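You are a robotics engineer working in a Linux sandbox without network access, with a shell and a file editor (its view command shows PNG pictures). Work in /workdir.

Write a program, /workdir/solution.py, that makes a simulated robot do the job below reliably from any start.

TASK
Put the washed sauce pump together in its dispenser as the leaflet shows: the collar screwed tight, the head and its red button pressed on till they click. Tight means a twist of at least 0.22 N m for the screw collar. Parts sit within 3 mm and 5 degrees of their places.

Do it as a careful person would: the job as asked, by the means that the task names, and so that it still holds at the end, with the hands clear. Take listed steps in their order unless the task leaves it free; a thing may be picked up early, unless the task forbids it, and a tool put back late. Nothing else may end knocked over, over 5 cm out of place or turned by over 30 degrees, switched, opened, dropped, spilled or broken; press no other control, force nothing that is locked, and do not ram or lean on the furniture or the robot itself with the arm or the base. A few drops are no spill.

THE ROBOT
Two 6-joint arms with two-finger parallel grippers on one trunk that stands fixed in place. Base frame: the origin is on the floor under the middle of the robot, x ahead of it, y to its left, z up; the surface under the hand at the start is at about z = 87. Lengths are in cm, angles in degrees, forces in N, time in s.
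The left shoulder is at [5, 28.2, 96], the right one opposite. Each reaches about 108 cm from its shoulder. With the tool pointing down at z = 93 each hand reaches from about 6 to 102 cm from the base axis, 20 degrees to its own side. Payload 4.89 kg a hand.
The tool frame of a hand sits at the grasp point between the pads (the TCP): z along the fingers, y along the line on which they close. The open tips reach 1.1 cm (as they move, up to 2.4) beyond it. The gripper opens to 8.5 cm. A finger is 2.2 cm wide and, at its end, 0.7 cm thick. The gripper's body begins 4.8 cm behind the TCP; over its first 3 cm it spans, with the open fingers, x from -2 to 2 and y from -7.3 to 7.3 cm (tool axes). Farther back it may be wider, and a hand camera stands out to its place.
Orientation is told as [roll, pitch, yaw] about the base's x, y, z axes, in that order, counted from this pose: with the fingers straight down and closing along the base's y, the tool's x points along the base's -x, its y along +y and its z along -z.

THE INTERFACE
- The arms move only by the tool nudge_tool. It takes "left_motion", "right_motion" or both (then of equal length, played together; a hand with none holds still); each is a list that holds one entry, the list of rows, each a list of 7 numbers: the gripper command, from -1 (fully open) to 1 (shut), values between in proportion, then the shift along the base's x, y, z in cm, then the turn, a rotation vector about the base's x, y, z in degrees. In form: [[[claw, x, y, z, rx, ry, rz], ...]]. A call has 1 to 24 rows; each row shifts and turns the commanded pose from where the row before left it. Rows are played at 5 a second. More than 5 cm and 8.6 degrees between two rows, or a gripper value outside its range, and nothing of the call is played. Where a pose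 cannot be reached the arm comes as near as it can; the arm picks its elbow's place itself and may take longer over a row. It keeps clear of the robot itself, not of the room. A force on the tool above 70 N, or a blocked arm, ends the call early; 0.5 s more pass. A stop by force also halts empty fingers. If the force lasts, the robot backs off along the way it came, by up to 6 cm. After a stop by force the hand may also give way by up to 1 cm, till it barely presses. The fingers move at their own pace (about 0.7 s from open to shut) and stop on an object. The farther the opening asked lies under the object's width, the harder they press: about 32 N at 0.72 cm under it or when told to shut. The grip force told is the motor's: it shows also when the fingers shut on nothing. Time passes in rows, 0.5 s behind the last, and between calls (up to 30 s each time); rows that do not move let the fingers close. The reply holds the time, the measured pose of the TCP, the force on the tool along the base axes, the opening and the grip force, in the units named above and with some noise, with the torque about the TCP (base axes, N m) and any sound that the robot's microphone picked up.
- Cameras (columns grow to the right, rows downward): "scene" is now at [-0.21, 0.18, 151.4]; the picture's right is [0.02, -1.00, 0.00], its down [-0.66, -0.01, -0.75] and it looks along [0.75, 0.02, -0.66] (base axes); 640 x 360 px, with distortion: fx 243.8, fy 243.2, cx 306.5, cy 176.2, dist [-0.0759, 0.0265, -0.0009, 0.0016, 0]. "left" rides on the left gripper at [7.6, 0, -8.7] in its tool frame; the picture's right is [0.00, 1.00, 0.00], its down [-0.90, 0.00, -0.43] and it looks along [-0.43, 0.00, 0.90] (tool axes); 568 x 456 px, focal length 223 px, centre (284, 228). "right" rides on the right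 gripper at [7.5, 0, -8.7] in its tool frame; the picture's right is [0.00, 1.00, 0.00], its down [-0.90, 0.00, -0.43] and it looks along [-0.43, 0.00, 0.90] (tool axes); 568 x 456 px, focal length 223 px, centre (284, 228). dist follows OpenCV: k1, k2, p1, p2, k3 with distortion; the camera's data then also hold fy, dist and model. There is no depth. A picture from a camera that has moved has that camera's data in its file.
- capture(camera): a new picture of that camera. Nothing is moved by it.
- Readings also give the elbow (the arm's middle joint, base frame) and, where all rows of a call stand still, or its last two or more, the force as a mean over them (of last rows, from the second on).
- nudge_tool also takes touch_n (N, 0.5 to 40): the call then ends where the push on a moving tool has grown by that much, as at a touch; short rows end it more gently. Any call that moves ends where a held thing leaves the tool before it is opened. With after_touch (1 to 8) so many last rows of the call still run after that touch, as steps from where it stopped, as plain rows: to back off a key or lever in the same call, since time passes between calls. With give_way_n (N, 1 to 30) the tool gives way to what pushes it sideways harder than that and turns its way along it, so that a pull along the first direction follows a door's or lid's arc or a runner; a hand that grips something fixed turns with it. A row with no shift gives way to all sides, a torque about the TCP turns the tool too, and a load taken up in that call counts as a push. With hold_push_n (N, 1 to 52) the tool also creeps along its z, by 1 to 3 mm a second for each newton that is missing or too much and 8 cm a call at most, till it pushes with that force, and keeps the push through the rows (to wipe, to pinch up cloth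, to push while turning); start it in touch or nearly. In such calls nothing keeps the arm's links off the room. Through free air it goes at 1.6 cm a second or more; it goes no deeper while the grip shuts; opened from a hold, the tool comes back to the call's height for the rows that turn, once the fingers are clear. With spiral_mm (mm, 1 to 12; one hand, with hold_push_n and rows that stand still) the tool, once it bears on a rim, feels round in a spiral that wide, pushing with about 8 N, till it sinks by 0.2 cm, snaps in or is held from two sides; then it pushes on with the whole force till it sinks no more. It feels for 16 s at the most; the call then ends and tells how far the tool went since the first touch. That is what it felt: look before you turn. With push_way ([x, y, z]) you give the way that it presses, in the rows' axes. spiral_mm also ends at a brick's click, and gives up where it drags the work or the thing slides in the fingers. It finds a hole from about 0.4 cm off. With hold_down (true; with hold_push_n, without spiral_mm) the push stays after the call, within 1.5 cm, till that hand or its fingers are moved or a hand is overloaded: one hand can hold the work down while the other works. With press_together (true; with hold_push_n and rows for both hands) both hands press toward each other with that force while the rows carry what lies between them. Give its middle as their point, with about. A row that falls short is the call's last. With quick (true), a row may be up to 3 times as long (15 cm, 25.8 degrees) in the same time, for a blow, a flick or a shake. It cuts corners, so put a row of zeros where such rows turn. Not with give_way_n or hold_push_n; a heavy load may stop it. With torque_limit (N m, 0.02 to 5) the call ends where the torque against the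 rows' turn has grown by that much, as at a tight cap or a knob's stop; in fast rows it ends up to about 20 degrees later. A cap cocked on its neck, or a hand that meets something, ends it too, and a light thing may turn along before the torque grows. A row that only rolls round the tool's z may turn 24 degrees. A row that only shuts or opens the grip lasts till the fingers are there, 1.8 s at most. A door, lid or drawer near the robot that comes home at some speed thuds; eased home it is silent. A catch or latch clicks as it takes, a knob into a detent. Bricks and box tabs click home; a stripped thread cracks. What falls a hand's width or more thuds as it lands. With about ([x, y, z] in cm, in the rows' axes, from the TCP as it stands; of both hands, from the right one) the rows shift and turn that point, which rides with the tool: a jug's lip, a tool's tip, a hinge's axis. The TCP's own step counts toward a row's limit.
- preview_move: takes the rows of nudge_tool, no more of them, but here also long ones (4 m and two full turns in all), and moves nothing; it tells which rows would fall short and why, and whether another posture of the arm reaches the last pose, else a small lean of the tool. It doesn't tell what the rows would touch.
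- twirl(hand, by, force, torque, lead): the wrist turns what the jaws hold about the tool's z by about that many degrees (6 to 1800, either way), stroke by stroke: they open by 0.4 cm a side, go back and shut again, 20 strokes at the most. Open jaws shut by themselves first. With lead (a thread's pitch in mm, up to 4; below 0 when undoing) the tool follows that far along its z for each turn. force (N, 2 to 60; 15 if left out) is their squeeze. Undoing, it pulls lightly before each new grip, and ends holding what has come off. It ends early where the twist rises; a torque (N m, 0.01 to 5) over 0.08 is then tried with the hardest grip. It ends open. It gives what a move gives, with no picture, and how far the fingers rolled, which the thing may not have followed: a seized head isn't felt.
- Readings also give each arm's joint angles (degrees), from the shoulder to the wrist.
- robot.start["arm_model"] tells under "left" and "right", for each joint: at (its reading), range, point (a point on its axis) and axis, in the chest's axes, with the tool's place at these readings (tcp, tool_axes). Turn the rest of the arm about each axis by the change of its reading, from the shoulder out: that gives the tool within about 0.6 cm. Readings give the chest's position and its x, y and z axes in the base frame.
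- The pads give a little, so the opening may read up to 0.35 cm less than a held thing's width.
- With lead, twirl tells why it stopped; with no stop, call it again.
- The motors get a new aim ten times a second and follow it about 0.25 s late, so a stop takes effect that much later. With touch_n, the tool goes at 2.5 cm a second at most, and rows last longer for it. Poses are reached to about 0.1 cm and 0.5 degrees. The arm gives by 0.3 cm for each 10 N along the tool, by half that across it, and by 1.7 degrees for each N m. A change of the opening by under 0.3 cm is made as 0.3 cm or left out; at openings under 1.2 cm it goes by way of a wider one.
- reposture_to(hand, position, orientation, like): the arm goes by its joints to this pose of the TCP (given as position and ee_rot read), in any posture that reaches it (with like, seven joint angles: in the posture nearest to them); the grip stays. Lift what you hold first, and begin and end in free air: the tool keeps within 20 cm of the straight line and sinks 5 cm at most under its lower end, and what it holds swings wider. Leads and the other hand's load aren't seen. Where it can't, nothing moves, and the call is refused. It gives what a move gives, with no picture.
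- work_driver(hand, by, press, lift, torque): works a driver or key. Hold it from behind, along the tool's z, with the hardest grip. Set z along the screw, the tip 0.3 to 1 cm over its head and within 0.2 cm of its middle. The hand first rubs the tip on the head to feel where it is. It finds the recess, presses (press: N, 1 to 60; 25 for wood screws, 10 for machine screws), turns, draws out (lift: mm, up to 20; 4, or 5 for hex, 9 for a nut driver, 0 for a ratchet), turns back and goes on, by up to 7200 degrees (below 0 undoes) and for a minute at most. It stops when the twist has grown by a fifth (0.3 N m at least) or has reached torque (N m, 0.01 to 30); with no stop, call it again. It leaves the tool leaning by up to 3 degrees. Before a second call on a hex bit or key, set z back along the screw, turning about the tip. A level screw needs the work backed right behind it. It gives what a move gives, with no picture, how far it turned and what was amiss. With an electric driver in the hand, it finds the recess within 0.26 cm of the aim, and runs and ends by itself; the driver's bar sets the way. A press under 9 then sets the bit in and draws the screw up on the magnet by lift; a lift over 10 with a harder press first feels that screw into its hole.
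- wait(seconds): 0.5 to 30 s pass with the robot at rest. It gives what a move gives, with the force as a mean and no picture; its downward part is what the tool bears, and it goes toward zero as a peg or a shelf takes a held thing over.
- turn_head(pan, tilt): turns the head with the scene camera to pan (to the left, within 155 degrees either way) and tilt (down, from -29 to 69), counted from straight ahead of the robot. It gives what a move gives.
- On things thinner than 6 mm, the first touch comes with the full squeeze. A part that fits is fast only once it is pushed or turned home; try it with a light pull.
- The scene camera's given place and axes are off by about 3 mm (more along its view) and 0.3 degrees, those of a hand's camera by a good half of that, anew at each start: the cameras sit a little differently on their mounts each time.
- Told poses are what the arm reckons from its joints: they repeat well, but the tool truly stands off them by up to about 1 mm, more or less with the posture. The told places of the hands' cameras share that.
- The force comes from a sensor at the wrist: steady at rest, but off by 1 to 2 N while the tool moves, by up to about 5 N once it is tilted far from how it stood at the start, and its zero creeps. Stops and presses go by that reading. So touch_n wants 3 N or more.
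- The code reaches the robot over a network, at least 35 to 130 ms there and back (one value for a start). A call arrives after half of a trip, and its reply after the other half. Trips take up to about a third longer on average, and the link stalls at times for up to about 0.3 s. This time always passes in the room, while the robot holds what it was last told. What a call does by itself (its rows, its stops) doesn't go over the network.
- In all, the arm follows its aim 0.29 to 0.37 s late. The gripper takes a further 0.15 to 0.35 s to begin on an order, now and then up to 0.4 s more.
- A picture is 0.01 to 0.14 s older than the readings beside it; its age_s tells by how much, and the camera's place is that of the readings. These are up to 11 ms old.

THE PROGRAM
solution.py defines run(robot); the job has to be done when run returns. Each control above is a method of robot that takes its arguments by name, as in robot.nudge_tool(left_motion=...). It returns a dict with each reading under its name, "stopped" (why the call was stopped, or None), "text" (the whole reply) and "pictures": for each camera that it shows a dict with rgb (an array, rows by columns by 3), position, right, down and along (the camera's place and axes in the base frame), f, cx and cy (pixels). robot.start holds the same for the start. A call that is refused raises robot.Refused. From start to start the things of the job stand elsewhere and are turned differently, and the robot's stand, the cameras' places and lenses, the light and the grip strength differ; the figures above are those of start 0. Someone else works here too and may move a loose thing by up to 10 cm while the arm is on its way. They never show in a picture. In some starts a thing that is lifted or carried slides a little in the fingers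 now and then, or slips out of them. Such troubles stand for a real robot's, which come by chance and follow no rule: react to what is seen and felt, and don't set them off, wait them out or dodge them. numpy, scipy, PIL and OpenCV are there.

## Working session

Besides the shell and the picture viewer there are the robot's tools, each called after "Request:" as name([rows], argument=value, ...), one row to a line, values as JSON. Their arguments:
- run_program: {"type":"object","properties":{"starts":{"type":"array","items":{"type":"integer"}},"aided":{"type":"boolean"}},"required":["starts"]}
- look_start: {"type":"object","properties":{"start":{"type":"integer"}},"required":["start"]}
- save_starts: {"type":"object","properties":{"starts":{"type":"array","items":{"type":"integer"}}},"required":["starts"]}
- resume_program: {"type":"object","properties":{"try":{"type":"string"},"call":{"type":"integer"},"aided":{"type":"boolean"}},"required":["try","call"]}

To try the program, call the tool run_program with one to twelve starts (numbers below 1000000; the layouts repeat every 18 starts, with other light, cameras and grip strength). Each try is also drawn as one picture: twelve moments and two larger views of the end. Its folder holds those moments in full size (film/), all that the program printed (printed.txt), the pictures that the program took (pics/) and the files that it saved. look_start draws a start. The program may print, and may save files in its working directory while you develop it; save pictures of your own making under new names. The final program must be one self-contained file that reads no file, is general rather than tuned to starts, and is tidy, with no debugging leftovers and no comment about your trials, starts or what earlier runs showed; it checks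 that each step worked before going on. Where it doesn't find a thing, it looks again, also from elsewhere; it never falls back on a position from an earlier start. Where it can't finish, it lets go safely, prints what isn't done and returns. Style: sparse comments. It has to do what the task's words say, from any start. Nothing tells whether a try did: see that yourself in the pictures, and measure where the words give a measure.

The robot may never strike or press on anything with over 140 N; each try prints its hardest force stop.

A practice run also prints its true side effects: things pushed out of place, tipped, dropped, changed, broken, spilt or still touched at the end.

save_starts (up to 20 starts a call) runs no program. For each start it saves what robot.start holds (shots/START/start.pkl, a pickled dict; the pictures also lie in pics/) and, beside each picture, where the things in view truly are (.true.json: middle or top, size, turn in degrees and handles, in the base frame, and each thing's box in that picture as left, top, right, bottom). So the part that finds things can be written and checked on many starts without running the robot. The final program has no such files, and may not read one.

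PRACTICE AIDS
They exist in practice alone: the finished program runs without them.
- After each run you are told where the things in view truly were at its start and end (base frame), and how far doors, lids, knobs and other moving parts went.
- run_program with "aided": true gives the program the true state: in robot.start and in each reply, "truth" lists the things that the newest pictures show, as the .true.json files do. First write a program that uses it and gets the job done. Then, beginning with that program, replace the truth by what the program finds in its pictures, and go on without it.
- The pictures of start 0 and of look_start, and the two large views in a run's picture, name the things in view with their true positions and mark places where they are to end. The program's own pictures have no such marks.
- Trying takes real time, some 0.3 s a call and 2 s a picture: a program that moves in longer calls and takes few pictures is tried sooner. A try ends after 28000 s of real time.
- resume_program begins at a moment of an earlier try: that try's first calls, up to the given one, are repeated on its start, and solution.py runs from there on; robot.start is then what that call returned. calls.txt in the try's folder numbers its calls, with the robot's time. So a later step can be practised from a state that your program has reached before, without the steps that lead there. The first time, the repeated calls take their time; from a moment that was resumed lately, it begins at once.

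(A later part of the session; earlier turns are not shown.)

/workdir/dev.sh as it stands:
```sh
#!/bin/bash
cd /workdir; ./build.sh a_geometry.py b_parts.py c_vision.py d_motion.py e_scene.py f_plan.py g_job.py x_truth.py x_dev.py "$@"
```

```bash
cd /workdir/src; cat f_plan.py; sed -n 1,260p g_job.py
```

```text
# ---------------------------------------------------------------- choosing a grasp

@dataclass(frozen=True)
class Grip:
    """A stretch of a part's axis where the jaws may take it, how deep they should, and how far off the axis."""
    low: float
    high: float
    width: float
    depth: float
    squeeze: float = 0.8
    offset: float = 0.0


GRIPS = {'gasket': [Grip(0.4, 0.8, 1.25, 0.33, squeeze=0.4, offset=1.575)],
         'barrel': [Grip(8.8, 9.8, 3.3, 0.85), Grip(6.2, 8.2, 2.8, 1.2)],
         'ball': [Grip(0.8, 0.8, 1.6, 0.5, squeeze=0.45)],
         'spring': [Grip(3.1, 4.5, 2.1, 1.3, squeeze=0.5)],
         'plunger': [Grip(7.0, 9.2, 1.2, 2.0)],
         'bush': [Grip(0.8, 1.8, 3.2, 0.85)],
         'collar': [Grip(2.0, 4.5, 5.5, 1.7)],
         'ring': [Grip(0.0, 1.2, 2.5, 0.9)],
         'head': [Grip(0.0, 2.42, 3.4, 1.8, squeeze=3.4)],
         'button': [Grip(0.0, 1.1, 3.0, 0.8, squeeze=3.0)]}
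SPINS = Pose(R=np.array([turn(Z, angle) for angle in range(0, 360, 15)]))
STANDOFF, RELEASE = 4.5, 0.9


@dataclass
class Plan:
    cost: float
    hand: Hand
    grip: Grip
    opening: float
    hold: Pose  # the tool in the part's frame
    goal: Pose  # where the part is let go
    final: bool


@functools.cache
def holds(name):
    """Ways to hold a part, as cost, grip and the tool's pose in the part's frame, cheapest first."""
    found = []
    for grip, lean in itertools.product(GRIPS[name], range(-170, 190, 10)):
        R = turn(Y, lean) @ DOWN
        line = np.linspace(grip.low, grip.high, 15)[:, None] * Z
        anchor = line[7] + (line[-1] - line[7]) * np.cos(np.radians(lean))
        for depth, shift in itertools.product({0.15, 0.33, (0.33 + grip.depth) / 2, grip.depth}, (0, 0.45, -0.45, 0.8, -0.8)):
            tip = Pose(anchor + R @ [shift, grip.offset, depth], R)
            x, _, z = tip.local(line).T
            firm = min(np.minimum(-z, 2 * (1.1 - np.abs(x))).max(), grip.depth)
            if firm > 0.14 and not (shift and grip.offset):
                cost = 1.5 * (1 - firm / grip.depth) + 2.5 * (firm < 0.3) + 0.5 * abs(shift) + abs(lean) / 1000
                found.append((cost, grip, tip.backed(tip_reach(grip.width))))
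    return sorted(found, key=lambda hold: hold[0])


def strain(hand, tools, widths, things, aside, limit):
    """What it costs to bring a hand to each of a row of poses from some way aside; endless if it cannot be done."""
    lean, slack = 180 - tools.tilt, np.min([hand.slack(near) for near in (tools, tools.shifted(aside), tools.backed(STANDOFF))], 0)
    cost = lean / 30 + 0.5 * ramp(slack, 4, 0) + np.abs(hand.roll(tools)) / 600
    cost[(lean > 62) | (slack < 0.3)] = np.inf
    for width, shift, least, good in ((widths[0], 0, 0.07, 0.07), (widths[1], 0, 0.07, 0.07), (widths[1], 0.5 * Z, 0.07, 0.55),
                                      (widths[1], aside / 2, 0.2, 0.6), (widths[1], aside, 0.3, 0.6)):
        live = np.flatnonzero(cost < limit)
        if len(live):
            fingers, body = hand.room(tools.shifted(shift)[live], things, width)
            cost[live] += np.where((fingers < least) | (body < 0.4), np.inf, 2.5 * np.maximum(good - fingers, 0) + 0.2 * ramp(body, 2, 0.4))
    return np.where(cost < limit, cost, np.inf)


def fingers_clear(grip, holds_, part, opening):
    """Whether the gripper, at a row of poses in the part's frame, touches the part with its pads alone."""
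    def gaps(width):
        balls = gripper_balls(round(width, 2))
        return (part.distance(holds_ @ balls[:, :3]) - balls[:, 3]).min(1)
    return (gaps(grip.width) > -0.12) & (gaps(opening) > 0.15)


def plan_grasp(hand, name, part, things, destination, limit, tried):
    """The best way for a hand to take a part so that it can bring it to a destination, or None.

    The destination gives, for a hand, a grip, a hold and a cost limit, the cost and the pose to let the part go at.
    Poses of the tool like those already tried cost more."""
    best, shape = None, part.shape
    level = part.pose.R.T @ np.cross(Z, part.pose.z)
    spins = SPINS @ Pose(R=turn(Z, bearing(level) - 90 if name != 'head' and part.pose.tilt > 1 else 0))
    for cost, grip, hold in holds(name):
        if cost >= limit:
            break
        spun = spins @ hold
        tools = part.pose @ spun
        if (180 - tools.tilt).min() / 30 + cost >= limit:
            continue
        if name != 'head':
            end, goal = destination(hand, grip, hold, limit - cost)
        for gap, tight in ((0.4, 0),) if grip.offset else ((1.0, 0), (0.6, 0.25), (0.35, 0.7)):
            spent, opening = cost + tight + (0 if name == 'head' else end), grip.width + 2 * gap
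            if spent >= limit:
                break
            costs = spent + strain(hand, tools, (grip.width, opening), things, -STANDOFF * tools.z, limit - spent)
            costs[~fingers_clear(grip, spun, shape, opening)] = np.inf
            for tool in tried:
                costs += 1.2 * ((norm(tools.p - tool.p) < 1.5) & (tools.x @ tool.x + tools.y @ tool.y > 1.85))
            for index in np.argsort(costs):
                total = costs[index]
                if total >= limit:
                    break
                if name == 'head':
                    end, goal = destination(hand, grip, spun[index], limit - total)
                    total += end
                if total < limit:
                    turned = goal if name == 'head' else goal @ spins[index].inverse()
                    best, limit = Plan(total, hand, grip, opening, spun[index], turned, False), total - 0.03
    return best


# ---------------------------------------------------------------- the job

@dataclass(frozen=True)
class Seat:
    """Heights of a part's bottom over the dispenser's foot."""
    height: float  # where it is let go
    entry: float  # where it first meets the pump
    fall: float  # how far above its height the fingers may have to let it go
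    leeway: float  # how far above its height it may come to a stop and still be on its way home


SEATS = {'gasket': Seat(10.8, 11.2, 0.3, 0.25), 'barrel': Seat(3.2, 11.6, 3.0, 1.2), 'ball': Seat(12.75, 13.0, 0.7, 0.4),
         'spring': Seat(10.0, 13.0, 1.6, 1.2), 'plunger': Seat(10.0, 13.0, 0.1, 1.2), 'bush': Seat(12.2, 19.4, 0.5, 0.45),
         'collar': Seat(10.85, 15.3, 0.5, 0.5), 'ring': Seat(14.45, 19.4, 1.5, 1.2), 'head': Seat(18.15, 19.4, 0.1, 1.15),
         'button': Seat(20.55, 21.25, 0.1, 0.45)}
COLLAR_TRAVEL = 0.9
TIGHT = 0.3  # N m
HOVER = 2.5
PECKS = np.concatenate([[0 * Z], 0.22 * heading(np.array([0, 180, 60, 240, 120, 300])), 0.45 * heading(np.arange(20, 360, 45))])


class Job:
    def __init__(self, robot):
        self.robot = robot
        self.hands = [Hand(robot, 'left'), Hand(robot, 'right')]
        self.scene = Scene()
        self.parked = set()
        self.witness = None  # the hand whose camera last measured the pump
        self.grip = None  # how the carried part is held
        self.spout = None
        self.pressed = set()  # the parts that have clicked or had the full push
        self.troubled = False
        self.tried = []  # where the fingers have reached for a part

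    # -- getting about

    def look(self, hand):
        return View(self.robot.capture(camera=hand.side)['pictures'][hand.side], hand)

    def travel(self, hand, pose):
        stopped = hand.follow(hand.route(pose, self.scene.things()), rest=1)
        if stopped or norm(hand.pose.p - pose.p) > 1:
            raise Trouble(stopped or 'the arm fell short')

    def park(self, hand):
        if hand not in self.parked:
            self.travel(hand, hand.rolled(np.array([38.0, hand.sign * 48, COUNTER + 33]), -Z, 0))
            self.parked.add(hand)

    def go(self, hand, pose):
        self.park(self.hands[hand is self.hands[0]])
        self.parked.discard(hand)
        self.travel(hand, pose)

    def first_free(self, hand, poses):
        """The first of some poses that the arm reaches with room to spare, or None."""
        poses = Pose.row(poses)
        good = np.flatnonzero((hand.slack(poses) > 0.5) & (hand.gaps(poses, self.scene.things()) > 2))
        return poses[good[0]] if len(good) else None

    def circle(self, hand, station, rolls=(-115, 0, 115)):
        """Pictures from round a place of the TCP, or from as near to it as the arm gets."""
        offsets = np.array(sorted(itertools.product(range(-15, 7, 3), range(-12, 13, 3), (0, 3, 6)), key=norm))
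        views = []
        if not hand.load:
            hand.opening = OPEN
        for roll in sorted(rolls, reverse=bool(hand.roll(hand.pose) > 0)):
            pose = self.first_free(hand, [hand.rolled(station + offset, -Z, roll) for offset in offsets])
            if pose:
                self.go(hand, pose)
                views.append(self.look(hand))
        return views

    def nearest_hand(self, point):
        return max(self.hands, key=lambda hand: min(hand.slack(hand.rolled(point, -Z, 0)), 6) + 0.1 * hand.sign * point[1])

    # -- finding things

    def find_board(self):
        views = [View(self.robot.start['pictures'][hand.side], hand) for hand in self.hands]
        for x in (48, 38, 58):
            if self.scene.find_board(views):
                return
            for hand in self.hands:
                hand.slide(hand.rolled(np.array([x, hand.sign * 18, COUNTER + 33]), turn(Y, -12) @ -Z, 0), 12, rest=1)
            views = [self.look(hand) for hand in self.hands]
        raise Trouble('the parts board is not to be seen')

    def survey(self, ahead):
        """Pictures from both hands of a broad strip of the work place, and that strip's middle."""
        views = []
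        for hand in sorted(self.hands, key=lambda hand: hand in self.parked):
            for aside in (27, 8):
                views += self.circle(hand, self.scene.board.pose @ [ahead, hand.sign * aside, 23])
        return views, self.scene.board.pose @ [ahead - 1.5, 0, 0]

    def track(self, name, hand=None):
        """Measures a loose part from near by; tells whether it is there."""
        part = self.scene.loose[name]
        station = np.array([*part.middle[:2], max(part.top + 6, part.middle[2] + 10)])
        return self.scene.track(name, self.circle(hand or self.nearest_hand(station), station))

    def search(self, name):
        """Looks for a part round where it was last, then all over the counter."""
        scene = self.scene
        if name in scene.clues:
            station = np.array([*scene.clues[name][:2], COUNTER + 24])
            if scene.search(name, self.circle(self.nearest_hand(station), station), station, (14, 14)) and self.track(name):
                return
        for ahead in (3, -12, -27):
            if scene.search(name, *self.survey(ahead)) and self.track(name):
                return
        scene.misses.clear()
        raise Trouble('it is not to be seen')

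    def inspect(self, hand):
        """Looks at the pump from all round."""
        top = max(part.top for part in self.scene.pump())
        views = self.circle(hand, np.array([*self.scene.dispenser.pose.p[:2], max(top + 5, COUNTER + 21)]))
        self.scene.track_dispenser(views)
        self.witness = hand
        return views

    def look_down_bore(self, hand):
        tools = [hand.rolled(self.scene.dispenser.pose.p + 18 * Z, -Z, roll) for roll in range(-135, 136, 15)]
        tools = [tool.shifted(-7.6 * tool.x) for tool in tools]
        pose = self.first_free(hand, sorted(tools, key=lambda tool: abs(hand.roll(tool) - hand.roll(hand.pose))))
        if not pose:
            raise Trouble('the camera does not get over the bore')
        self.go(hand, pose)
        return self.look(hand)

    def find_label(self):
        """Which way the dispenser's label faces, from pictures that show each of its ends from the front."""
        hand, views = self.witness, []
        for asides in ((-65, -22, 22, 65), (110, 45, 0, -45, -110)):
            for aside in asides:
                side = Pose(self.scene.dispenser.pose.p, turn(Z, bearing(self.scene.board.pose.x) + aside))
                pose = self.first_free(hand, [side @ Pose([-out, 0, up], DOWN) for up in (15, 18, 21, 24) for out in (13, 15, 11)])
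                if pose:
                    hand.opening = OPEN
                    self.go(hand, pose)
                    views.append(self.look(hand))
            label = self.scene.label_bearing(views)
            if label is not None:
                return label
        raise Trouble("the dispenser's label is not to be seen")

    # -- planning

    def seat(self, name):
        return Pose(self.scene.dispenser.pose.p + SEATS[name].height * Z, turn(Z, self.spout if name == 'head' else 0))

    def onto_pump(self, name, things):
        seat = SEATS[name]
        goals = self.seat(name) @ (SPINS[:1] if name == 'head' else SPINS)
        lifts = np.arange(0, seat.fall + 0.01, 0.05)

        def destination(hand, grip, hold, limit):
            widths = grip.width, grip.width + RELEASE
            if (180 - hold.tilt) / 30 >= limit:
                return np.inf, None
            tools = (goals[0] @ hold).shifted(lifts[:, None] * Z)
            tight = np.flatnonzero(np.minimum(*[hand.room(tools, self.scene.pump(), width)[0] for width in widths]) < 0.075)
            if len(tight) and tight[-1] == len(lifts) - 1:
                return np.inf, None
            lift = lifts[tight[-1] + 1] if len(tight) else 0
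            ends = goals.shifted(lift * Z)
            costs = strain(hand, ends @ hold, widths, things, (seat.entry + HOVER - seat.height - lift) * Z, limit)
            return costs.min() + 0.3 * lift + (180 - hold.tilt) / 150, ends[costs.argmin()]
        return destination

    def onto_counter(self, name, things, upright):
        """A free spot in front of the board, with the part standing or lying on its side."""
        shape, spot = SHAPES[name], self.scene.free_spot(name)

        def destination(hand, grip, hold, limit):
            R = np.eye(3) if upright else max((turn(hold.y, side) for side in (90, -90)), key=lambda R: -(R @ hold.z)[2])
            if angle_between(R @ hold.z, -Z) / 30 >= min(limit, 2.1):
                return np.inf, None
            rest = Pose(-R @ shape.middle * [1, 1, 0] - (shape.skin @ R.T)[:, 2].min() * Z, R)
            for lift in (0, 0.3):
                ends = Pose(spot + lift * Z) @ SPINS @ rest
                tools = ends @ hold
                costs = strain(hand, tools, (grip.width, grip.width + RELEASE), things, -STANDOFF * tools.z, limit)
                if np.isfinite(costs.min()):
                    break
            return costs.min() + 2 * lift, ends[costs.argmin()]
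        return destination

    def plan(self, name, first=None):
        """The best grasp that brings the part onto the pump; failing that, one that brings it where it is easier to take."""
        part = self.scene.loose[name]
        things = self.scene.things(part)
        twins = [part]
        if name in TWO_ENDED and part.pose.tilt > 25:
            twins.append(Thing(part.shape, part.pose.turned(turn(part.pose.x, 180), part.middle)))
        first = first or self.nearest_hand(part.middle + 5 * Z)
        for final, destination in ((True, self.onto_pump(name, things)), (False, self.onto_counter(name, things, True)),
                                   (False, self.onto_counter(name, things, False))):
            best, limit = None, 7.5
            for hand, twin in itertools.product(sorted(self.hands, key=lambda hand: hand is not first), twins):
                change = 0.5 * (hand is not first and best is not None)
                plan = plan_grasp(hand, name, twin, things, destination, limit - change, self.tried)
                if plan:
                    best, limit, plan.final, self.scene.loose[name] = plan, plan.cost, final, twin
            if best:
                return best
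        return None

    # -- handling

    def close_in(self, name):
        """Measures a part from near by and brings the open fingers over it."""
        scene = self.scene
        if name not in scene.loose:
            self.search(name)
        plan = self.plan(name)
        hand = plan.hand if plan else self.nearest_hand(scene.loose[name].middle + 5 * Z)
        if hand is not self.witness:
            self.inspect(hand)
        if not self.track(name, hand):
            raise Trouble('it is no longer where it was seen')
        plan = self.plan(name, hand)
        if not plan:
            raise Trouble('no grasp reaches it')
        hand, part = plan.hand, scene.loose[name]
        hand.opening = plan.opening
        self.tried.append(part.pose @ plan.hold)
        self.go(hand, self.tried[-1].backed(STANDOFF))
        views = [self.look(hand)]
        if match(part, views, scene.screens(part)) < 0.4 * enough(name) and filled(part, views) < 0.2:
            scene.lose(name, part.middle)
            raise Trouble('it is no longer where it was seen')
        return plan

    def pick_up(self, name, plan):
        hand, grip, part = plan.hand, plan.grip, self.scene.loose[name]
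        tool = part.pose @ plan.hold
        if grip.offset:
            stopped = hand.slide(tool.backed(0.7), 2, touch_n=4) or hand.slide(tool.backed(-0.2), 0.3, touch_n=3)
        else:
            stopped = hand.slide(tool, 1.5, touch_n=4)
        if stopped and norm(hand.pose.p - tool.p) > 0.3:
            raise Trouble('the fingers met something on the way down')
        hand.grip(grip.width - grip.squeeze)
        if not hand.holding or abs(hand.width - grip.width + 0.1) > 0.4:
            self.scene.misses.append(part.middle)
            raise Trouble('the fingers did not close on it')
        load = Thing(part.shape, hand.pose.inverse() @ part.pose)
        load.pose = load.pose.shifted((plan.hold.local(part.shape.middle) - load.middle) * Y)
        if name == 'ball':
            load.pose = load.pose.turned(DOWN @ load.pose.R.T, load.middle)
        hand.load, self.grip = load, grip
        self.scene.lose(name, part.middle)
        if hand.slide(hand.pose.shifted(4 * Z), 4):
            raise Trouble('it does not lift')
```

```bash
cd /workdir/src; sed -n 261,540p g_job.py
```

```text
    def see_load(self, hand, name):
        """Measures how the part sits in the fingers, where it may have slid."""
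        view, fits = self.look(hand), []
        for shift in (0 * Z, -0.45 * Z, -0.9 * Z, 0.35 * view.camera.y, -0.35 * view.camera.y):
            part = Thing(hand.load.shape, hand.carried.pose.shifted(shift))
            spread = (0.15, 0.03, 0.25, 0.3, 3, 2) if fits else (0.08, 0.03, 0.08, 0.3, 1.5, 2)
            refine([part], [spread], [view], axes=hand.pose.R)
            fits.append((match(part, [view]) - (0.04 if fits else 0), part))
        score, part = max(fits, key=lambda fit: fit[0])
        if score > 0.6 * enough(name):
            hand.load.pose = hand.pose.inverse() @ part.pose
        return view

    def let_go(self, hand):
        hand.load = None
        hand.grip(hand.width + RELEASE)
        hand.slide(hand.pose.backed(STANDOFF))

    def set_down(self, hand, name):
        for upright in (True, False):
            cost, goal = self.onto_counter(name, self.scene.things(), upright)(hand, self.grip, hand.load.pose.inverse(), 9)
            if np.isfinite(cost):
                break
        else:
            part = hand.carried
            goal = self.scene.rested(part.shape, part.pose.shifted(self.scene.free_spot(name) - part.middle))
        self.go(hand, (goal @ hand.load.pose.inverse()).shifted(4 * Z))
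        self.see_load(hand, name)
        hand.slide((goal @ hand.load.pose.inverse()).shifted(-0.2 * Z), 1, touch_n=3)
        self.scene.loose[name] = hand.carried
        self.scene.clues.pop(name, None)
        self.let_go(hand)

    def line_up(self, hand, name):
        """Brings the held part over the pump; returns where it enters and where it is to be let go."""
        scene = self.scene
        for _ in range(2):
            cost, goal = self.onto_pump(name, scene.things())(hand, self.grip, hand.load.pose.inverse(), 9)
            if not np.isfinite(cost):
                raise Trouble('it sits badly in the fingers')
            entry = Pose(scene.dispenser.pose.p + SEATS[name].entry * Z, goal.R)
            if name == 'bush':
                entry = entry.shifted((scene.fitted['plunger'].pose @ [0, 0, 9.4] - entry.p) * [1, 1, 0])
            top = max(part.top for part in scene.pump())
            self.go(hand, entry.shifted((HOVER + max(top - entry.p[2], 0)) * Z) @ hand.load.pose.inverse())
            view = self.see_load(hand, name)
            if match(scene.dispenser, [view], [*scene.fitted.values(), hand.carried]) > 0.12:
                return entry, goal
            self.inspect(hand)
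        raise Trouble('the dispenser is not where it was seen')

    def put_on(self, hand, name):
        """Lowers the held part to its seat on the pump; where it catches on a rim, it is tried a little to each side."""
        for _ in range(2):
            entry, goal = self.line_up(hand, name)
            hold, depth = hand.load.pose.inverse(), entry.p[2] - goal.p[2]
            hand.slide(entry.shifted(max(0.6, -depth) * Z) @ hold, 3, rest=1)
            hand.slide(entry.shifted(max(0.5, -depth) * Z) @ hold, 1)
            if name == 'ball':
                return goal
            way = [(entry.shifted(-0.8 * Z), 0.5), (goal.shifted(0.6 * Z), 1.5)] if depth > 1.5 else []
            for aside, next_aside in zip(PECKS, np.roll(PECKS, -1, 0)):
                for pose, speed in [*way, (goal.shifted(-0.2 * Z), 0.4)]:
                    if pose.p[2] < hand.carried.pose.p[2] and hand.slide(pose.shifted(aside) @ hold, speed, touch_n=4):
                        break
                if hand.carried.pose.p[2] < goal.p[2] + SEATS[name].leeway:
                    return goal
                hand.follow([hand.pose.shifted(0.5 * Z + share * (next_aside - aside)) for share in (0, 0, 1)], rest=1)
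            hand.slide(hand.pose.shifted((entry.p[2] + HOVER - hand.carried.pose.p[2]) * Z), 3)
        raise Trouble('it does not go on')

    def press_held(self, hand, goal):
        """Pushes the held part on till it clicks or would slide in the fingers."""
        end, clicks = (goal @ hand.load.pose.inverse()).p[2], hand.clicks
        for _ in range(14):
            hand.play([(0, 0, -0.1, 0, 0, 0)] * 2)
            if hand.clicks > clicks or hand.force[2] > 34 or hand.pose.p[2] < end - 0.1:
                break
        hand.play([(0, 0, max(hand.force[2] - 2, 0) / 90, 0, 0, 0)] * 3)

    # -- checking

    def sits(self, name, height=0.0, above=0.3):
        """Whether the part is seen at a height over its seat. If it is seen askew on the pump, it counts as loose."""
        scene = self.scene
        if name in ('ball', 'spring'):
            return scene.bore_holds(name, self.look_down_bore(self.witness))
        part = scene.fitted[name] = Thing(SHAPES[name], self.seat(name).shifted(height * Z))
        views = self.inspect(self.witness)
        del scene.fitted[name]
        seat, others, fits = self.seat(name).shifted(height * Z), scene.screens(), []
        for lift in np.arange(0, above + 0.3, 0.5):
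            found = Thing(part.shape, seat.shifted(lift * Z))
            refine([found], [FREE], views, others)
            if name == 'head':
                find_spout(found, views, others)
            fits.append((match(found, views, others), found))
        score, found = max(fits, key=lambda fit: fit[0])
        if score < enough(name):
            return False
        off = found.pose.p - seat.p
        if -0.3 < off[2] < above and norm(off[:2]) < 0.4 and found.pose.tilt < 5:
            scene.fitted[name] = found
            return True
        scene.loose[name] = found
        scene.clues.pop(name, None)
        return False

    def still_sits(self, name, **where):
        """Whether a fitted part is seen in its seat; it stays counted as fitted."""
        part = self.scene.fitted[name]
        seated = self.sits(name, **where)
        if not seated:
            self.scene.fitted[name] = self.scene.loose.pop(name, part)
        return seated

    # -- the steps; each is repeated till it tells that its work is done

    def locate(self, _):
        scene = self.scene
        self.find_board()
        views, middle = self.survey(3)
        scene.find_fixtures(views)
        scene.calibrate(views, self.hands)
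        for name in SPOTS:
            scene.search(name, views, middle)
        scene.calibrate(views, self.hands)
        return True

    def fit(self, name):
        scene = self.scene
        if name == 'head' and self.spout is None:
            self.spout = self.find_label() + 90
        at_pump = name in scene.clues and norm((scene.clues[name] - scene.dispenser.pose.p)[:2]) < 4
        if at_pump and self.sits(name, above=SEATS[name].leeway if name in ('head', 'button') else 0.3):
            return True
        plan = self.close_in(name)
        hand = plan.hand
        self.pick_up(name, plan)
        if not plan.final:
            self.set_down(hand, name)
            return False
        clicks = hand.clicks
        goal = self.put_on(hand, name)
        if name in ('head', 'button'):
            self.press_held(hand, goal)
        if hand.clicks > clicks:
            self.pressed.add(name)
        scene.lose(name, goal.p)
        self.let_go(hand)
        return False

    def press(self, name):
        """Presses with the finger tips, astride the head's stud or on the button's crown."""
        hand, part = self.witness, self.scene.fitted[name]
        if name in self.pressed and part.pose.p[2] < self.seat(name).p[2] + 0.25:
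            return True
        hand.opening, top = {'head': (1.35, 2.42), 'button': (0.0, 1.4)}[name]
        tools = Pose(part.pose.p, turn(Z, bearing(part.pose.x))) @ SPINS[::12] @ Pose((top + tip_reach(hand.opening) + 1.5) * Z, DOWN)
        self.go(hand, tools[np.argmin(np.abs(hand.roll(tools)))])
        hand.slide(hand.pose.shifted(-1.8 * Z), 0.8, touch_n=4)
        hand.play([STILL] * 8, hold_push_n=34)
        self.pressed.add(name)
        hand.slide(hand.pose.backed(STANDOFF))
        if not self.still_sits(name):
            raise Trouble('it is not seen pressed home')
        return False

    def aim(self, name):
        """Turns the head on its stem till the spout points to the right of the label."""
        hand, head, grip = self.witness, self.scene.fitted[name], GRIPS[name][0]
        off = wrap(self.spout - bearing(head.pose.x))
        if abs(off) < 2.5:
            return True
        tools = Pose(head.pose.p, turn(Z, bearing(head.pose.x))) @ SPINS[::12] @ Pose((1.0 + tip_reach(grip.width)) * Z, DOWN)
        tool = tools[np.argmin(np.abs(hand.roll(tools) + off / 2))]
        hand.opening = grip.width + 2
        self.go(hand, tool.backed(STANDOFF))
        hand.slide(tool, 2, touch_n=4)
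        hand.grip(grip.width - 0.5)
        hand.slide(hand.pose.turned(turn(Z, off), hand.pose.p), rest=1)
        self.let_go(hand)
        self.still_sits(name)
        return False

    def check(self, name):
        if not self.still_sits(name):
            raise Trouble('it is not seen in its seat')
        self.spout = self.find_label() + 90
        return self.aim(name)

    def screw(self, name):
        """Turns the collar on in strokes till the twist rises, then tightens it in small steps.

        The push on it keeps the dispenser from turning along."""
        hand, grip = self.witness, GRIPS[name][0]

        def take(roll):
            station = hand.rolled(self.seat(name).p + (3.3 - COLLAR_TRAVEL + tip_reach(grip.width)) * Z, -Z, roll)
            if hand.holding:
                hand.grip(grip.width + 1.2)
                hand.play([(0, 0, 0, 0, 0, (roll - hand.roll(hand.pose)) / 10)] * 10)
                hand.slide(station)
            else:
                hand.opening = grip.width + 1.2
                self.go(hand, station.backed(5))
                hand.slide(station, 2.5, touch_n=6)
            hand.grip(0)
            if abs(hand.width - grip.width) > 0.4:
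                raise Trouble('the fingers did not close on it')
        twist = 0.0
        for _ in range(10):
            take(130)
            rest = hand.torque[2]
            if hand.play([(0, 0, 0, 0, 0, -8)] * 24, torque_limit=0.12, hold_push_n=10):
                for _ in range(20):
                    hand.play([(0, 0, 0, 0, 0, -1.5), STILL, STILL], hold_push_n=10)
                    twist = hand.torque[2] - rest
                    if twist > TIGHT + 0.06:
                        break
            if twist > TIGHT:
                break
        self.let_go(hand)
        if self.still_sits(name, height=-COLLAR_TRAVEL):
            return twist > TIGHT
        if twist > TIGHT:  # tight but not down: it is cocked, and has to come off its thread again
            for _ in range(2):
                take(-62)
                hand.play([STILL] * 3 + [(0, 0, 0, 0, 0, 8)] * 21, hold_push_n=10)
            self.let_go(hand)
        raise Trouble('it is not seen screwed down')

    def withdraw(self, _):
        for hand in self.hands:
            self.park(hand)
        return True

    def recover(self, name):
        """Frees the hands after a trouble; a part that is still held is set down."""
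        for hand in self.hands:
            if hand.load and hand.holding:
                hand.slide(hand.pose.shifted(4 * Z), 2, touch_n=4)
                self.set_down(hand, name)
            elif hand not in self.parked:
                if hand.load:
                    self.scene.lose(name, hand.pose.p)
                self.let_go(hand)

    def insist(self, step, name):
        """Repeats a step till it is done, or till the same trouble has stopped it too often."""
        troubles = []
        for _ in range(16):
            try:
                if self.troubled:
                    self.recover(name)
                self.troubled = False
                if step(name):
                    return True
            except (Trouble, self.robot.Refused) as trouble:
                print(f'{name}: {trouble}')
                self.troubled = True
                troubles.append(str(trouble))
                if troubles.count(troubles[-1]) > 4:
                    break
        return False

    def run(self):
        after = {'collar': [self.screw], 'head': [self.press, self.aim], 'button': [self.press]}
        steps = [(step, name) for name in SEATS for step in (self.fit, *after.get(name, []))]
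        steps = [(self.locate, 'parts'), *steps, (self.check, 'head')]
        while steps and self.insist(*steps[0]):
            del steps[0]
        if not self.insist(self.withdraw, steps[0][1] if steps else 'hands'):
            steps.append((self.withdraw, 'hands'))
        print('Not done: ' + ', '.join(f'{step.__name__} the {name}' for step, name in steps) if steps else 'Done.')


def run(robot):
    Job(robot).run()
```

```bash
cd /workdir; cat src/x_dev.py; ls runs | tail -30; cat res.py
```

```text
import sys, traceback
np.set_printoptions(precision=2, suppress=True, linewidth=220)
LOG = open('log.txt', 'w')
BRIEF = []


def log(*a):
    print(*a, file=LOG, flush=True)


def brief(*a):
    log(*a)
    print(*a)


def rel(name):
    if name not in TRUTH or 'dispenser' not in TRUTH:
        return ''
    t = TRUTH[name]
    return f"true {np.subtract(t['centre'], [*TRUTH['dispenser']['centre'][:2], 0])} tilt {t['tilt']} yaw {t['yaw']}"


class Spy:
    def __init__(self, robot):
        self.robot, self.start, self.shots, self.calls, self.Refused = robot, robot.start, [], 0, robot.Refused
        self.seen = []
        note_truth(robot.start)

    def __getattr__(self, name):
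        def call(**kw):
            r = getattr(self.robot, name)(**kw)
            self.calls += 1
            note_truth(r)
            self.seen = [NAMES.get(t['name'], t['name']) for t in r.get('truth', [])]
            if name == 'nudge_tool':
                side = 'left' if 'left_motion' in kw else 'right'
                stack = [f.name for f in traceback.extract_stack()[:-1] if f.name not in ('run', 'insist', 'play', 'follow', 'slide', 'travel', 'wrapped', '<module>')]
                extra = [l[:160] for l in r['text'].split('\n') if any(w in l for w in ('heard', 'leant', 'reach', 'blocked', 'spiral', 'since the first'))]
                stop = r['stopped'] and ('TOUCH' if 'as much as was asked' in r['stopped'] else r['stopped'][:130])
                log(f"      {self.calls} t{r['time_s']:.0f} {'>'.join(stack[-2:])} {side[0]} {np.array(r[side + '_position'])} {np.array(r[side + '_ee_rot']).round()} w {r[side + '_gripper_width']} "
                    f"F {np.array(r[side + '_contact_force'])} Tz {r[side + '_torque'][2]}", stop or '', extra or '')
            return r
        return call


def after(cls, name):
    def deco(f):
        old = getattr(cls, name)
        def wrapped(self, *a, **k):
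            r = old(self, *a, **k)
            f(r, self, *a, **k)
            return r
        setattr(cls, name, wrapped)
    return deco


def err(name, part):
    return f"err {part.middle - TRUTH[name]['centre']} tilt {part.pose.tilt:.1f}/{TRUTH[name]['tilt']}" if name in TRUTH and part else ''


@after(Scene, 'search')
def _(r, sc, name, views, around, reach=0):
    p = sc.loose.get(name)
    log('  search', name, around, r, p and p.middle, p and round(match(p, views, sc.screens(p)), 2), err(name, p))


@after(Scene, 'track')
def _(r, sc, name, views):
    p = sc.loose.get(name)
    log('  track', name, r, p and p.middle, p and round(match(p, views, sc.screens(p)), 2), err(name, p))


@after(Scene, 'label_bearing')
def _(r, sc, views):
    log('  label', r, 'board', bearing(sc.board.pose.x))


@after(Scene, 'track_dispenser')
def _(r, sc, views):
    log('  dispenser', sc.dispenser.pose.p, sc.dispenser.pose.p[:2] - TRUTH['dispenser']['centre'][:2] if 'dispenser' in TRUTH else '')


@after(Job, 'plan')
def _(p, job, name, first=None):
    if not p:
        return log('  plan', name, None)
    tool = job.scene.loose[name].pose @ p.hold
    log(f'  plan {name} {p.hand.side} cost {p.cost:.2f} final {p.final} lean {180 - tool.tilt:.0f}/{180 - (p.goal @ p.hold).tilt:.0f} open {p.opening:.2f} hold {p.hold.p}')


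@after(Job, 'sits')
def _(r, job, name, *a, **k):
    p = job.scene.fitted.get(name) or job.scene.loose.get(name)
    log('  sits', name, r, p and f'{p.pose.p - job.seat(name).p} tilt {p.pose.tilt:.1f} yaw {bearing(p.pose.x):.1f}', '|', rel(name))


class DevJob(Job):
    def look(self, hand):
        r = self.robot.capture(camera=hand.side)
        pic = dict(r['pictures'][hand.side])
        view = View(pic, hand)
        pic['png'] = cv2.imencode('.png', pic.pop('rgb'))[1]
        self.robot.shots.append(dict(tag=getattr(self, 'now', ''), call=self.robot.calls, side=hand.side, pic=pic, p=hand.pose.p, R=hand.pose.R, width=hand.width,
                                     why=[f.name for f in traceback.extract_stack()[:-1] if f.name not in ('wrapped', 'circle')][-1], seen=self.robot.seen,
                                     truth=dict(TRUTH), mount=(hand.mount.p, hand.mount.R), load=hand.load and (hand.load.pose.p, hand.load.pose.R),
                                     dispenser=self.scene.dispenser.pose.p, fitted={n: (t.pose.p, t.pose.R) for n, t in self.scene.fitted.items()}))
        return view

    def see_load(self, hand, name):
        before = Thing(hand.load.shape, hand.pose @ hand.load.pose)
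        view = super().see_load(hand, name)
        part = Thing(hand.load.shape, hand.pose @ hand.load.pose)
        log(f'  load {name} m {match(before, [view]):.2f}>{match(part, [view]):.2f} before {err(name, before)} after {err(name, part)} w {hand.width}',
            f'disp {match(self.scene.dispenser, [view], [*self.scene.fitted.values(), part]):.2f}')
        if name in TRUTH and (norm(before.middle - TRUTH[name]['centre']) > 0.3 or (name != 'ball' and 4 < abs(before.pose.tilt - TRUTH[name]['tilt']) < 170)):
            log(f'SLID {name} call {self.robot.calls} before {err(name, before)} after {err(name, part)}')
        return view

    def put_on(self, hand, name):
        goal = super().put_on(hand, name)
        log(f'  STOP {name} {hand.carried.pose.p[2] - goal.p[2]:.2f}')
        return goal

    def insist(self, step, name):
        self.now = name
        log(f'== {step.__name__} {name} call {self.robot.calls}')
        self.save()
        return super().insist(step, name)

    def recover(self, name):
        log('  RECOVER', name, sys.exc_info()[1] or '', self.robot.calls)
        print(f'  (call {self.robot.calls})')
        self.save()
        super().recover(name)

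    def save(self):
        sc = self.scene
        pp = lambda t: (np.array(t.p), np.array(t.R))
        pickle.dump(dict(mount=[pp(h.mount) for h in self.hands], fix=[pp(t.pose) for t in (sc.board, sc.dispenser, sc.sheet)],
                         loose={n: pp(t.pose) for n, t in sc.loose.items()}, fitted={n: pp(t.pose) for n, t in sc.fitted.items()}),
                    open(f'state{self.robot.calls:03d}.pkl', 'wb'))


_trouble_init = Trouble.__init__


def trouble_init(self, *a):
    log('  TROUBLE', *a)
    _trouble_init(self, *a)


Trouble.__init__ = trouble_init


def run(robot):
    spy = Spy(robot)
    try:
        DevJob(spy).run()
    finally:
        pickle.dump(spy.shots, open('dev.pkl', 'wb'))
026_start116
026_start117
026_start118
026_start119
027_start119
028_start119
029_start200
029_start201
029_start202
029_start203
029_start204
029_start205
029_start206
029_start207
029_start208
029_start209
029_start210
029_start211
030_start202
030_start207
030_start212
030_start213
030_start214
030_start215
030_start216
030_start217
030_start218
030_start219
030_start220
030_start221
# res.py run call side 'python statements' : builds a program that goes on from a saved state
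import sys,glob,subprocess
run,call,side,code=sys.argv[1:5]
f=[f for f in sorted(glob.glob(f'/workdir/runs/{run}/state*.pkl')) if int(f[-7:-4])<=int(call)][-1]
open('/workdir/src/x_res.py','w').write(f'''

def run(robot):
    spy = Spy(robot); job = DevJob(spy); sc = job.scene
    D = pickle.loads({open(f,'rb').read()!r})
    for h, m in zip(job.hands, D['mount']): h.mount = Pose(*m); h.opening = h.width
    for t, p in zip((sc.board, sc.dispenser, sc.sheet), D['fix']): t.pose = Pose(*p)
    sc.loose = {{n: Thing(SHAPES[n], Pose(*p)) for n, p in D['loose'].items()}}
    sc.fitted = {{n: Thing(SHAPES[n], Pose(*p)) for n, p in D['fitted'].items()}}
    job.witness = job.hands['{side}' == 'right']; job.parked = {{job.hands['{side}' == 'left']}}
    try:
        exec({code!r}, dict(globals(), job=job, sc=sc, robot=spy))
    finally:
        pickle.dump(spy.shots, open('dev.pkl', 'wb'))
''')
subprocess.run(['/workdir/dev.sh',*sys.argv[5:],'x_res.py'])
```

```bash
cd /workdir; grep -n -B12 -A6 "row 3" runs/030_start215/log.txt | cut -c1-260; cat t22.py; cat t21.py; cat t27.py
```

```text
from vt import *
st=pickle.load(open('/workdir/shots/0/start.pkl','rb')) if glob.glob('/workdir/shots/0/start.pkl') else pickle.load(open(glob.glob('/workdir/shots/*/start.pkl')[0],'rb'))
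class R: start=st; Refused=Exception
job=Job(R()); job.scene=sc=state('029_start202',job.hands,183)
hand=job.hands[0]
hand.pose=Pose([63.3,4.55,94.32],Rotation.from_euler('xyz',[0,53,79],degrees=True).as_matrix()@DOWN); hand.width=1.22; hand.opening=0.4
# the load: middle at 62.2,-1.2,92.6
x=pickle.load(open('/workdir/runs/029_start202/dev.pkl','rb'))
V=[mkview(s) for s in x if s['call'] in (173,175,177)]
sc.search('plunger',V,np.array([62,-1,90.]),(6,6)); sc.track('plunger',V); part=sc.loose.pop('plunger'); print(part.middle,part.pose.z)
hand.load=Thing(part.shape,hand.pose.inverse()@part.pose.shifted(4*Z)); job.grip=GRIPS['plunger'][0]
things=sc.things()
print('roll',hand.roll(hand.pose),'slack',hand.slack(hand.pose),'room',hand.room(Pose.row([hand.pose]),things,0.4),'gaps',hand.gaps(Pose.row([hand.pose]),things))
cost,goal=job.onto_pump('plunger',things)(hand,job.grip,hand.load.pose.inverse(),9); print(cost)
entry=Pose(sc.dispenser.pose.p+SEATS['plunger'].entry*Z,goal.R); top=max(p.top for p in sc.pump())
g=entry.shifted((HOVER+max(top-entry.p[2],0))*Z)@hand.load.pose.inverse()
print('goal',g.p,g.z,'roll',hand.roll(g),'slack',hand.slack(g),hand.gaps(Pose.row([g]),things))
for dz in range(0,26,2):
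    p=Pose.row([hand.pose.shifted(dz*Z)]); print(dz,hand.slack(p),hand.room(p,things,0.4),hand.gaps(p,things))
try: print(len(hand.route(g,things)))
except Trouble as t: print(t)
from vt import *
import multiprocessing as mp
def one(f):
    D=pickle.load(open(f,'rb')); name=D['name']; V=[mkview(x) for x in D['g']]
    sc=state(D['run'],[H('left'),H('right')],D['g'][0]['call']); sc.loose.pop(name,None); sc.fitted.pop(name,None)
    c=np.array(D['t']['centre']); t=time.time()
    sp=sc.spots(name,V,D['mid'],D['reach'])
    ok=sc.search(name,V,D['mid'],D['reach']); p=sc.loose.get(name)
    d=[norm((s-c)[:2]) for s,w in sp]; k=int(np.argmin(d)) if d else -1
    good=ok and norm(p.middle-c)<0.6
    return good,f"{f.split('/')[-1][:-4]} n{len(V)} z {c[2]} tilt {D['t']['tilt']} rank {k} d {d[k] if d else 0:.1f} {'OK' if good else 'WRONG' if ok else 'MISS'} {p and (round(match(p,V,sc.screens(p)),2),round(p.pose.tilt))} {time.time()-t:.0f}s"
if __name__=='__main__':
    fs=sorted(sum([glob.glob(f'/workdir/v/se/{n}*') for n in sys.argv[2:]],[]))
    r=mp.Pool(2).map(one,fs,1)
    for g,l in r:
        if not g or sys.argv[1]=='all': print(l)
    print(sum(g for g,l in r),'of',len(r))
from vt import *
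import multiprocessing as mp
def one(d):
    run=d.split('/')[-1]; S=pickle.load(open(d+'/dev.pkl','rb'))[:12]
    fs=sorted(glob.glob(d+'/state*.pkl')); fs=[f for f in fs if 20<int(f[-7:-4])<40]
    if not fs: return ''
    hs=[H('left'),H('right')]; sc=state(run+'/',hs,int(fs[0][-7:-4])); V=[mkview(x) for x in S]; out=[]
    for v in V: v.hand.mount=hs[v.hand.side=='right'].mount
    for name in sys.argv[1].split(','):
        old=sc.loose.pop(name,None); keep=dict(sc.loose)
        sc.loose={n:p for n,p in keep.items() if list(SPOTS).index(n)<list(SPOTS).index(name)}
        t=time.time(); mid=sc.board.pose@[1.5,0,0]
        ok=sc.search(name,V,mid); p=sc.loose.get(name)
        e=norm(p.middle-old.middle) if p and old else 99
        out.append(f"{name} {e:.1f} {time.time()-t:.0f}s"+(' BAD' if e>0.4 else '')); sc.loose=keep; 
        if old: sc.loose[name]=old
    return run+' '+' | '.join(out)
if __name__=='__main__':
    r=mp.Pool(2).map(one,sorted(sum([glob.glob(f'/workdir/runs/{a}_*') for a in sys.argv[2:]],[])),1)
    print(len(r)); print('\n'.join(l for l in r if 'BAD' in l or not l)); print(r[::8])
```

```bash
cd /workdir; cat runs/030_start215/printed.txt; grep -n -B10 -A6 "RECOVER" runs/030_start215/log.txt | cut -c1-240; tail -5 runs/030_start215/calls.txt | cut -c1-300
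```

```text
collar: it is no longer where it was seen
  (call 197)
button: row 3 steps farther than a row can; nothing moved
  (call 363)
Done.
187-  sits bush True [ 0.03 -0.12 -0.01] tilt 3.9 yaw 0.3 | 
188-== fit collar call 189
189-  plan collar right cost 0.06 final True lean 0/0 open 7.50 hold [0.   0.   4.81]
190-      190 t446 circle>go r [ 71.89  -5.43 100.05] [  0.  -0. -96.] w 8.51 F [ 0.1 -0.1  1.1] Tz -0.04  
191-      192 t451 circle>go r [ 71.9   -2.39 100.01] [-0.  0. 21.] w 8.51 F [ 0.5 -0.1  0.5] Tz -0.01  
192-      194 t457 circle>go r [ 71.9   -2.38 100.12] [  0.  -0. 136.] w 8.51 F [-0.4 -0.1  0.8] Tz -0.02  
193-  track collar True [71.95 -2.4  90.05] 0.48 
194-  plan collar right cost 0.12 final True lean 0/0 open 7.50 hold [0.   0.   4.81]
195-      196 t462 close_in>go r [71.94 -2.36 97.12] [ 0.  0. 25.] w 7.52 F [-0.5  0.6  0.2] Tz 0.01  
196-  TROUBLE it is no longer where it was seen
197:  RECOVER collar  197
198-      198 t464 let_go>grip r [71.94 -2.36 97.12] [ 0.  0. 25.] w 8.42 F [-0.1  0.5  0.3] Tz 0.0  
199-      199 t466 recover>let_go r [ 71.94  -2.36 101.62] [ 0.  0. 25.] w 8.42 F [ 0.1 -0.6 -0.1] Tz -0.02  
200-      200 t470 circle>go r [ 71.88  -2.38 111.09] [ -0.  -0. 136.] w 8.42 F [ 0.  -0.4  0.1] Tz -0.03  
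201-      202 t475 circle>go r [ 71.89  -2.34 110.88] [-0.  0. 21.] w 8.42 F [0.6 0.  0. ] Tz -0.03  
202-      204 t480 circle>go r [ 71.93  -2.34 111.07] [ -0.   0. -94.] w 8.42 F [0.3 0.1 0.5] Tz -0.03  
203-  search collar [ 71.95  -2.4  111.  ] True [70.61 -8.88 90.05] 0.59 
--
347-== aim head call 353
348-== fit button call 353
349-  plan button left cost 0.30 final True lean 0/0 open 5.00 hold [0.   0.   2.67]
350-      354 t822 go>park r [ 38.11 -47.95 119.86] [  0.   0. -35.] w 8.48 F [0.3 0.7 0.8] Tz -0.01  
351-      355 t828 circle>go l [ 57.69   6.47 114.25] [  -0.   -0. -121.] w 8.51 F [ 0.  -0.9  0.4] Tz -0.02  
352-      356 t830 circle>go l [ 60.99  -0.43 113.36] [   0.   -0. -142.] w 8.51 F [ 0.5 -0.6  0.4] Tz -0.04  
353-      358 t834 circle>go l [ 61.14  -0.42 113.33] [ -0.   0. -27.] w 8.51 F [ 0.  -0.7  0.6] Tz -0.03  
354-      360 t839 circle>go l [ 61.13  -0.42 113.52] [ 0.  0. 89.] w 8.51 F [ 0.4 -0.2  0.2] Tz -0.03  
355-  dispenser [61.   -0.51 87.79] 
356-      362 t842 circle>go l [55.18  9.55 98.45] [-0. -0. 95.] w 8.51 F [ 0.3 -0.9  0.6] Tz -0.02  
357:  RECOVER button  363
358-      364 t844 let_go>grip l [55.18  9.54 98.46] [-0. -0. 95.] w 8.51 F [ 0.2 -1.1  0.6] Tz 0.0  
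359-      365 t846 recover>let_go l [ 55.15   9.53 102.97] [-0. -0. 95.] w 8.51 F [ 0.6 -0.1  0. ] Tz -0.04  
360-  plan button left cost 0.29 final True lean 0/0 open 5.00 hold [0.   0.   2.67]
361-      366 t847 circle>go l [55.17  9.54 98.46] [ 0.  0. 94.] w 8.51 F [ 0.4 -0.8  0.7] Tz -0.01  
362-      368 t853 circle>go l [55.18  9.6  98.5 ] [  0.  -0. -20.] w 8.51 F [ 0.3 -0.6  0.7] Tz -0.01  
363-      370 t858 circle>go l [ 58.26   9.61 101.51] [   0.    0. -134.] w 8.51 F [ 0.2 -0.8  0.1] Tz -0.03  
406 927.0 s capture
407 929.6 s nudge_tool
408 929.7 s capture
409 935.3 s nudge_tool
410 936.9 s nudge_tool
```

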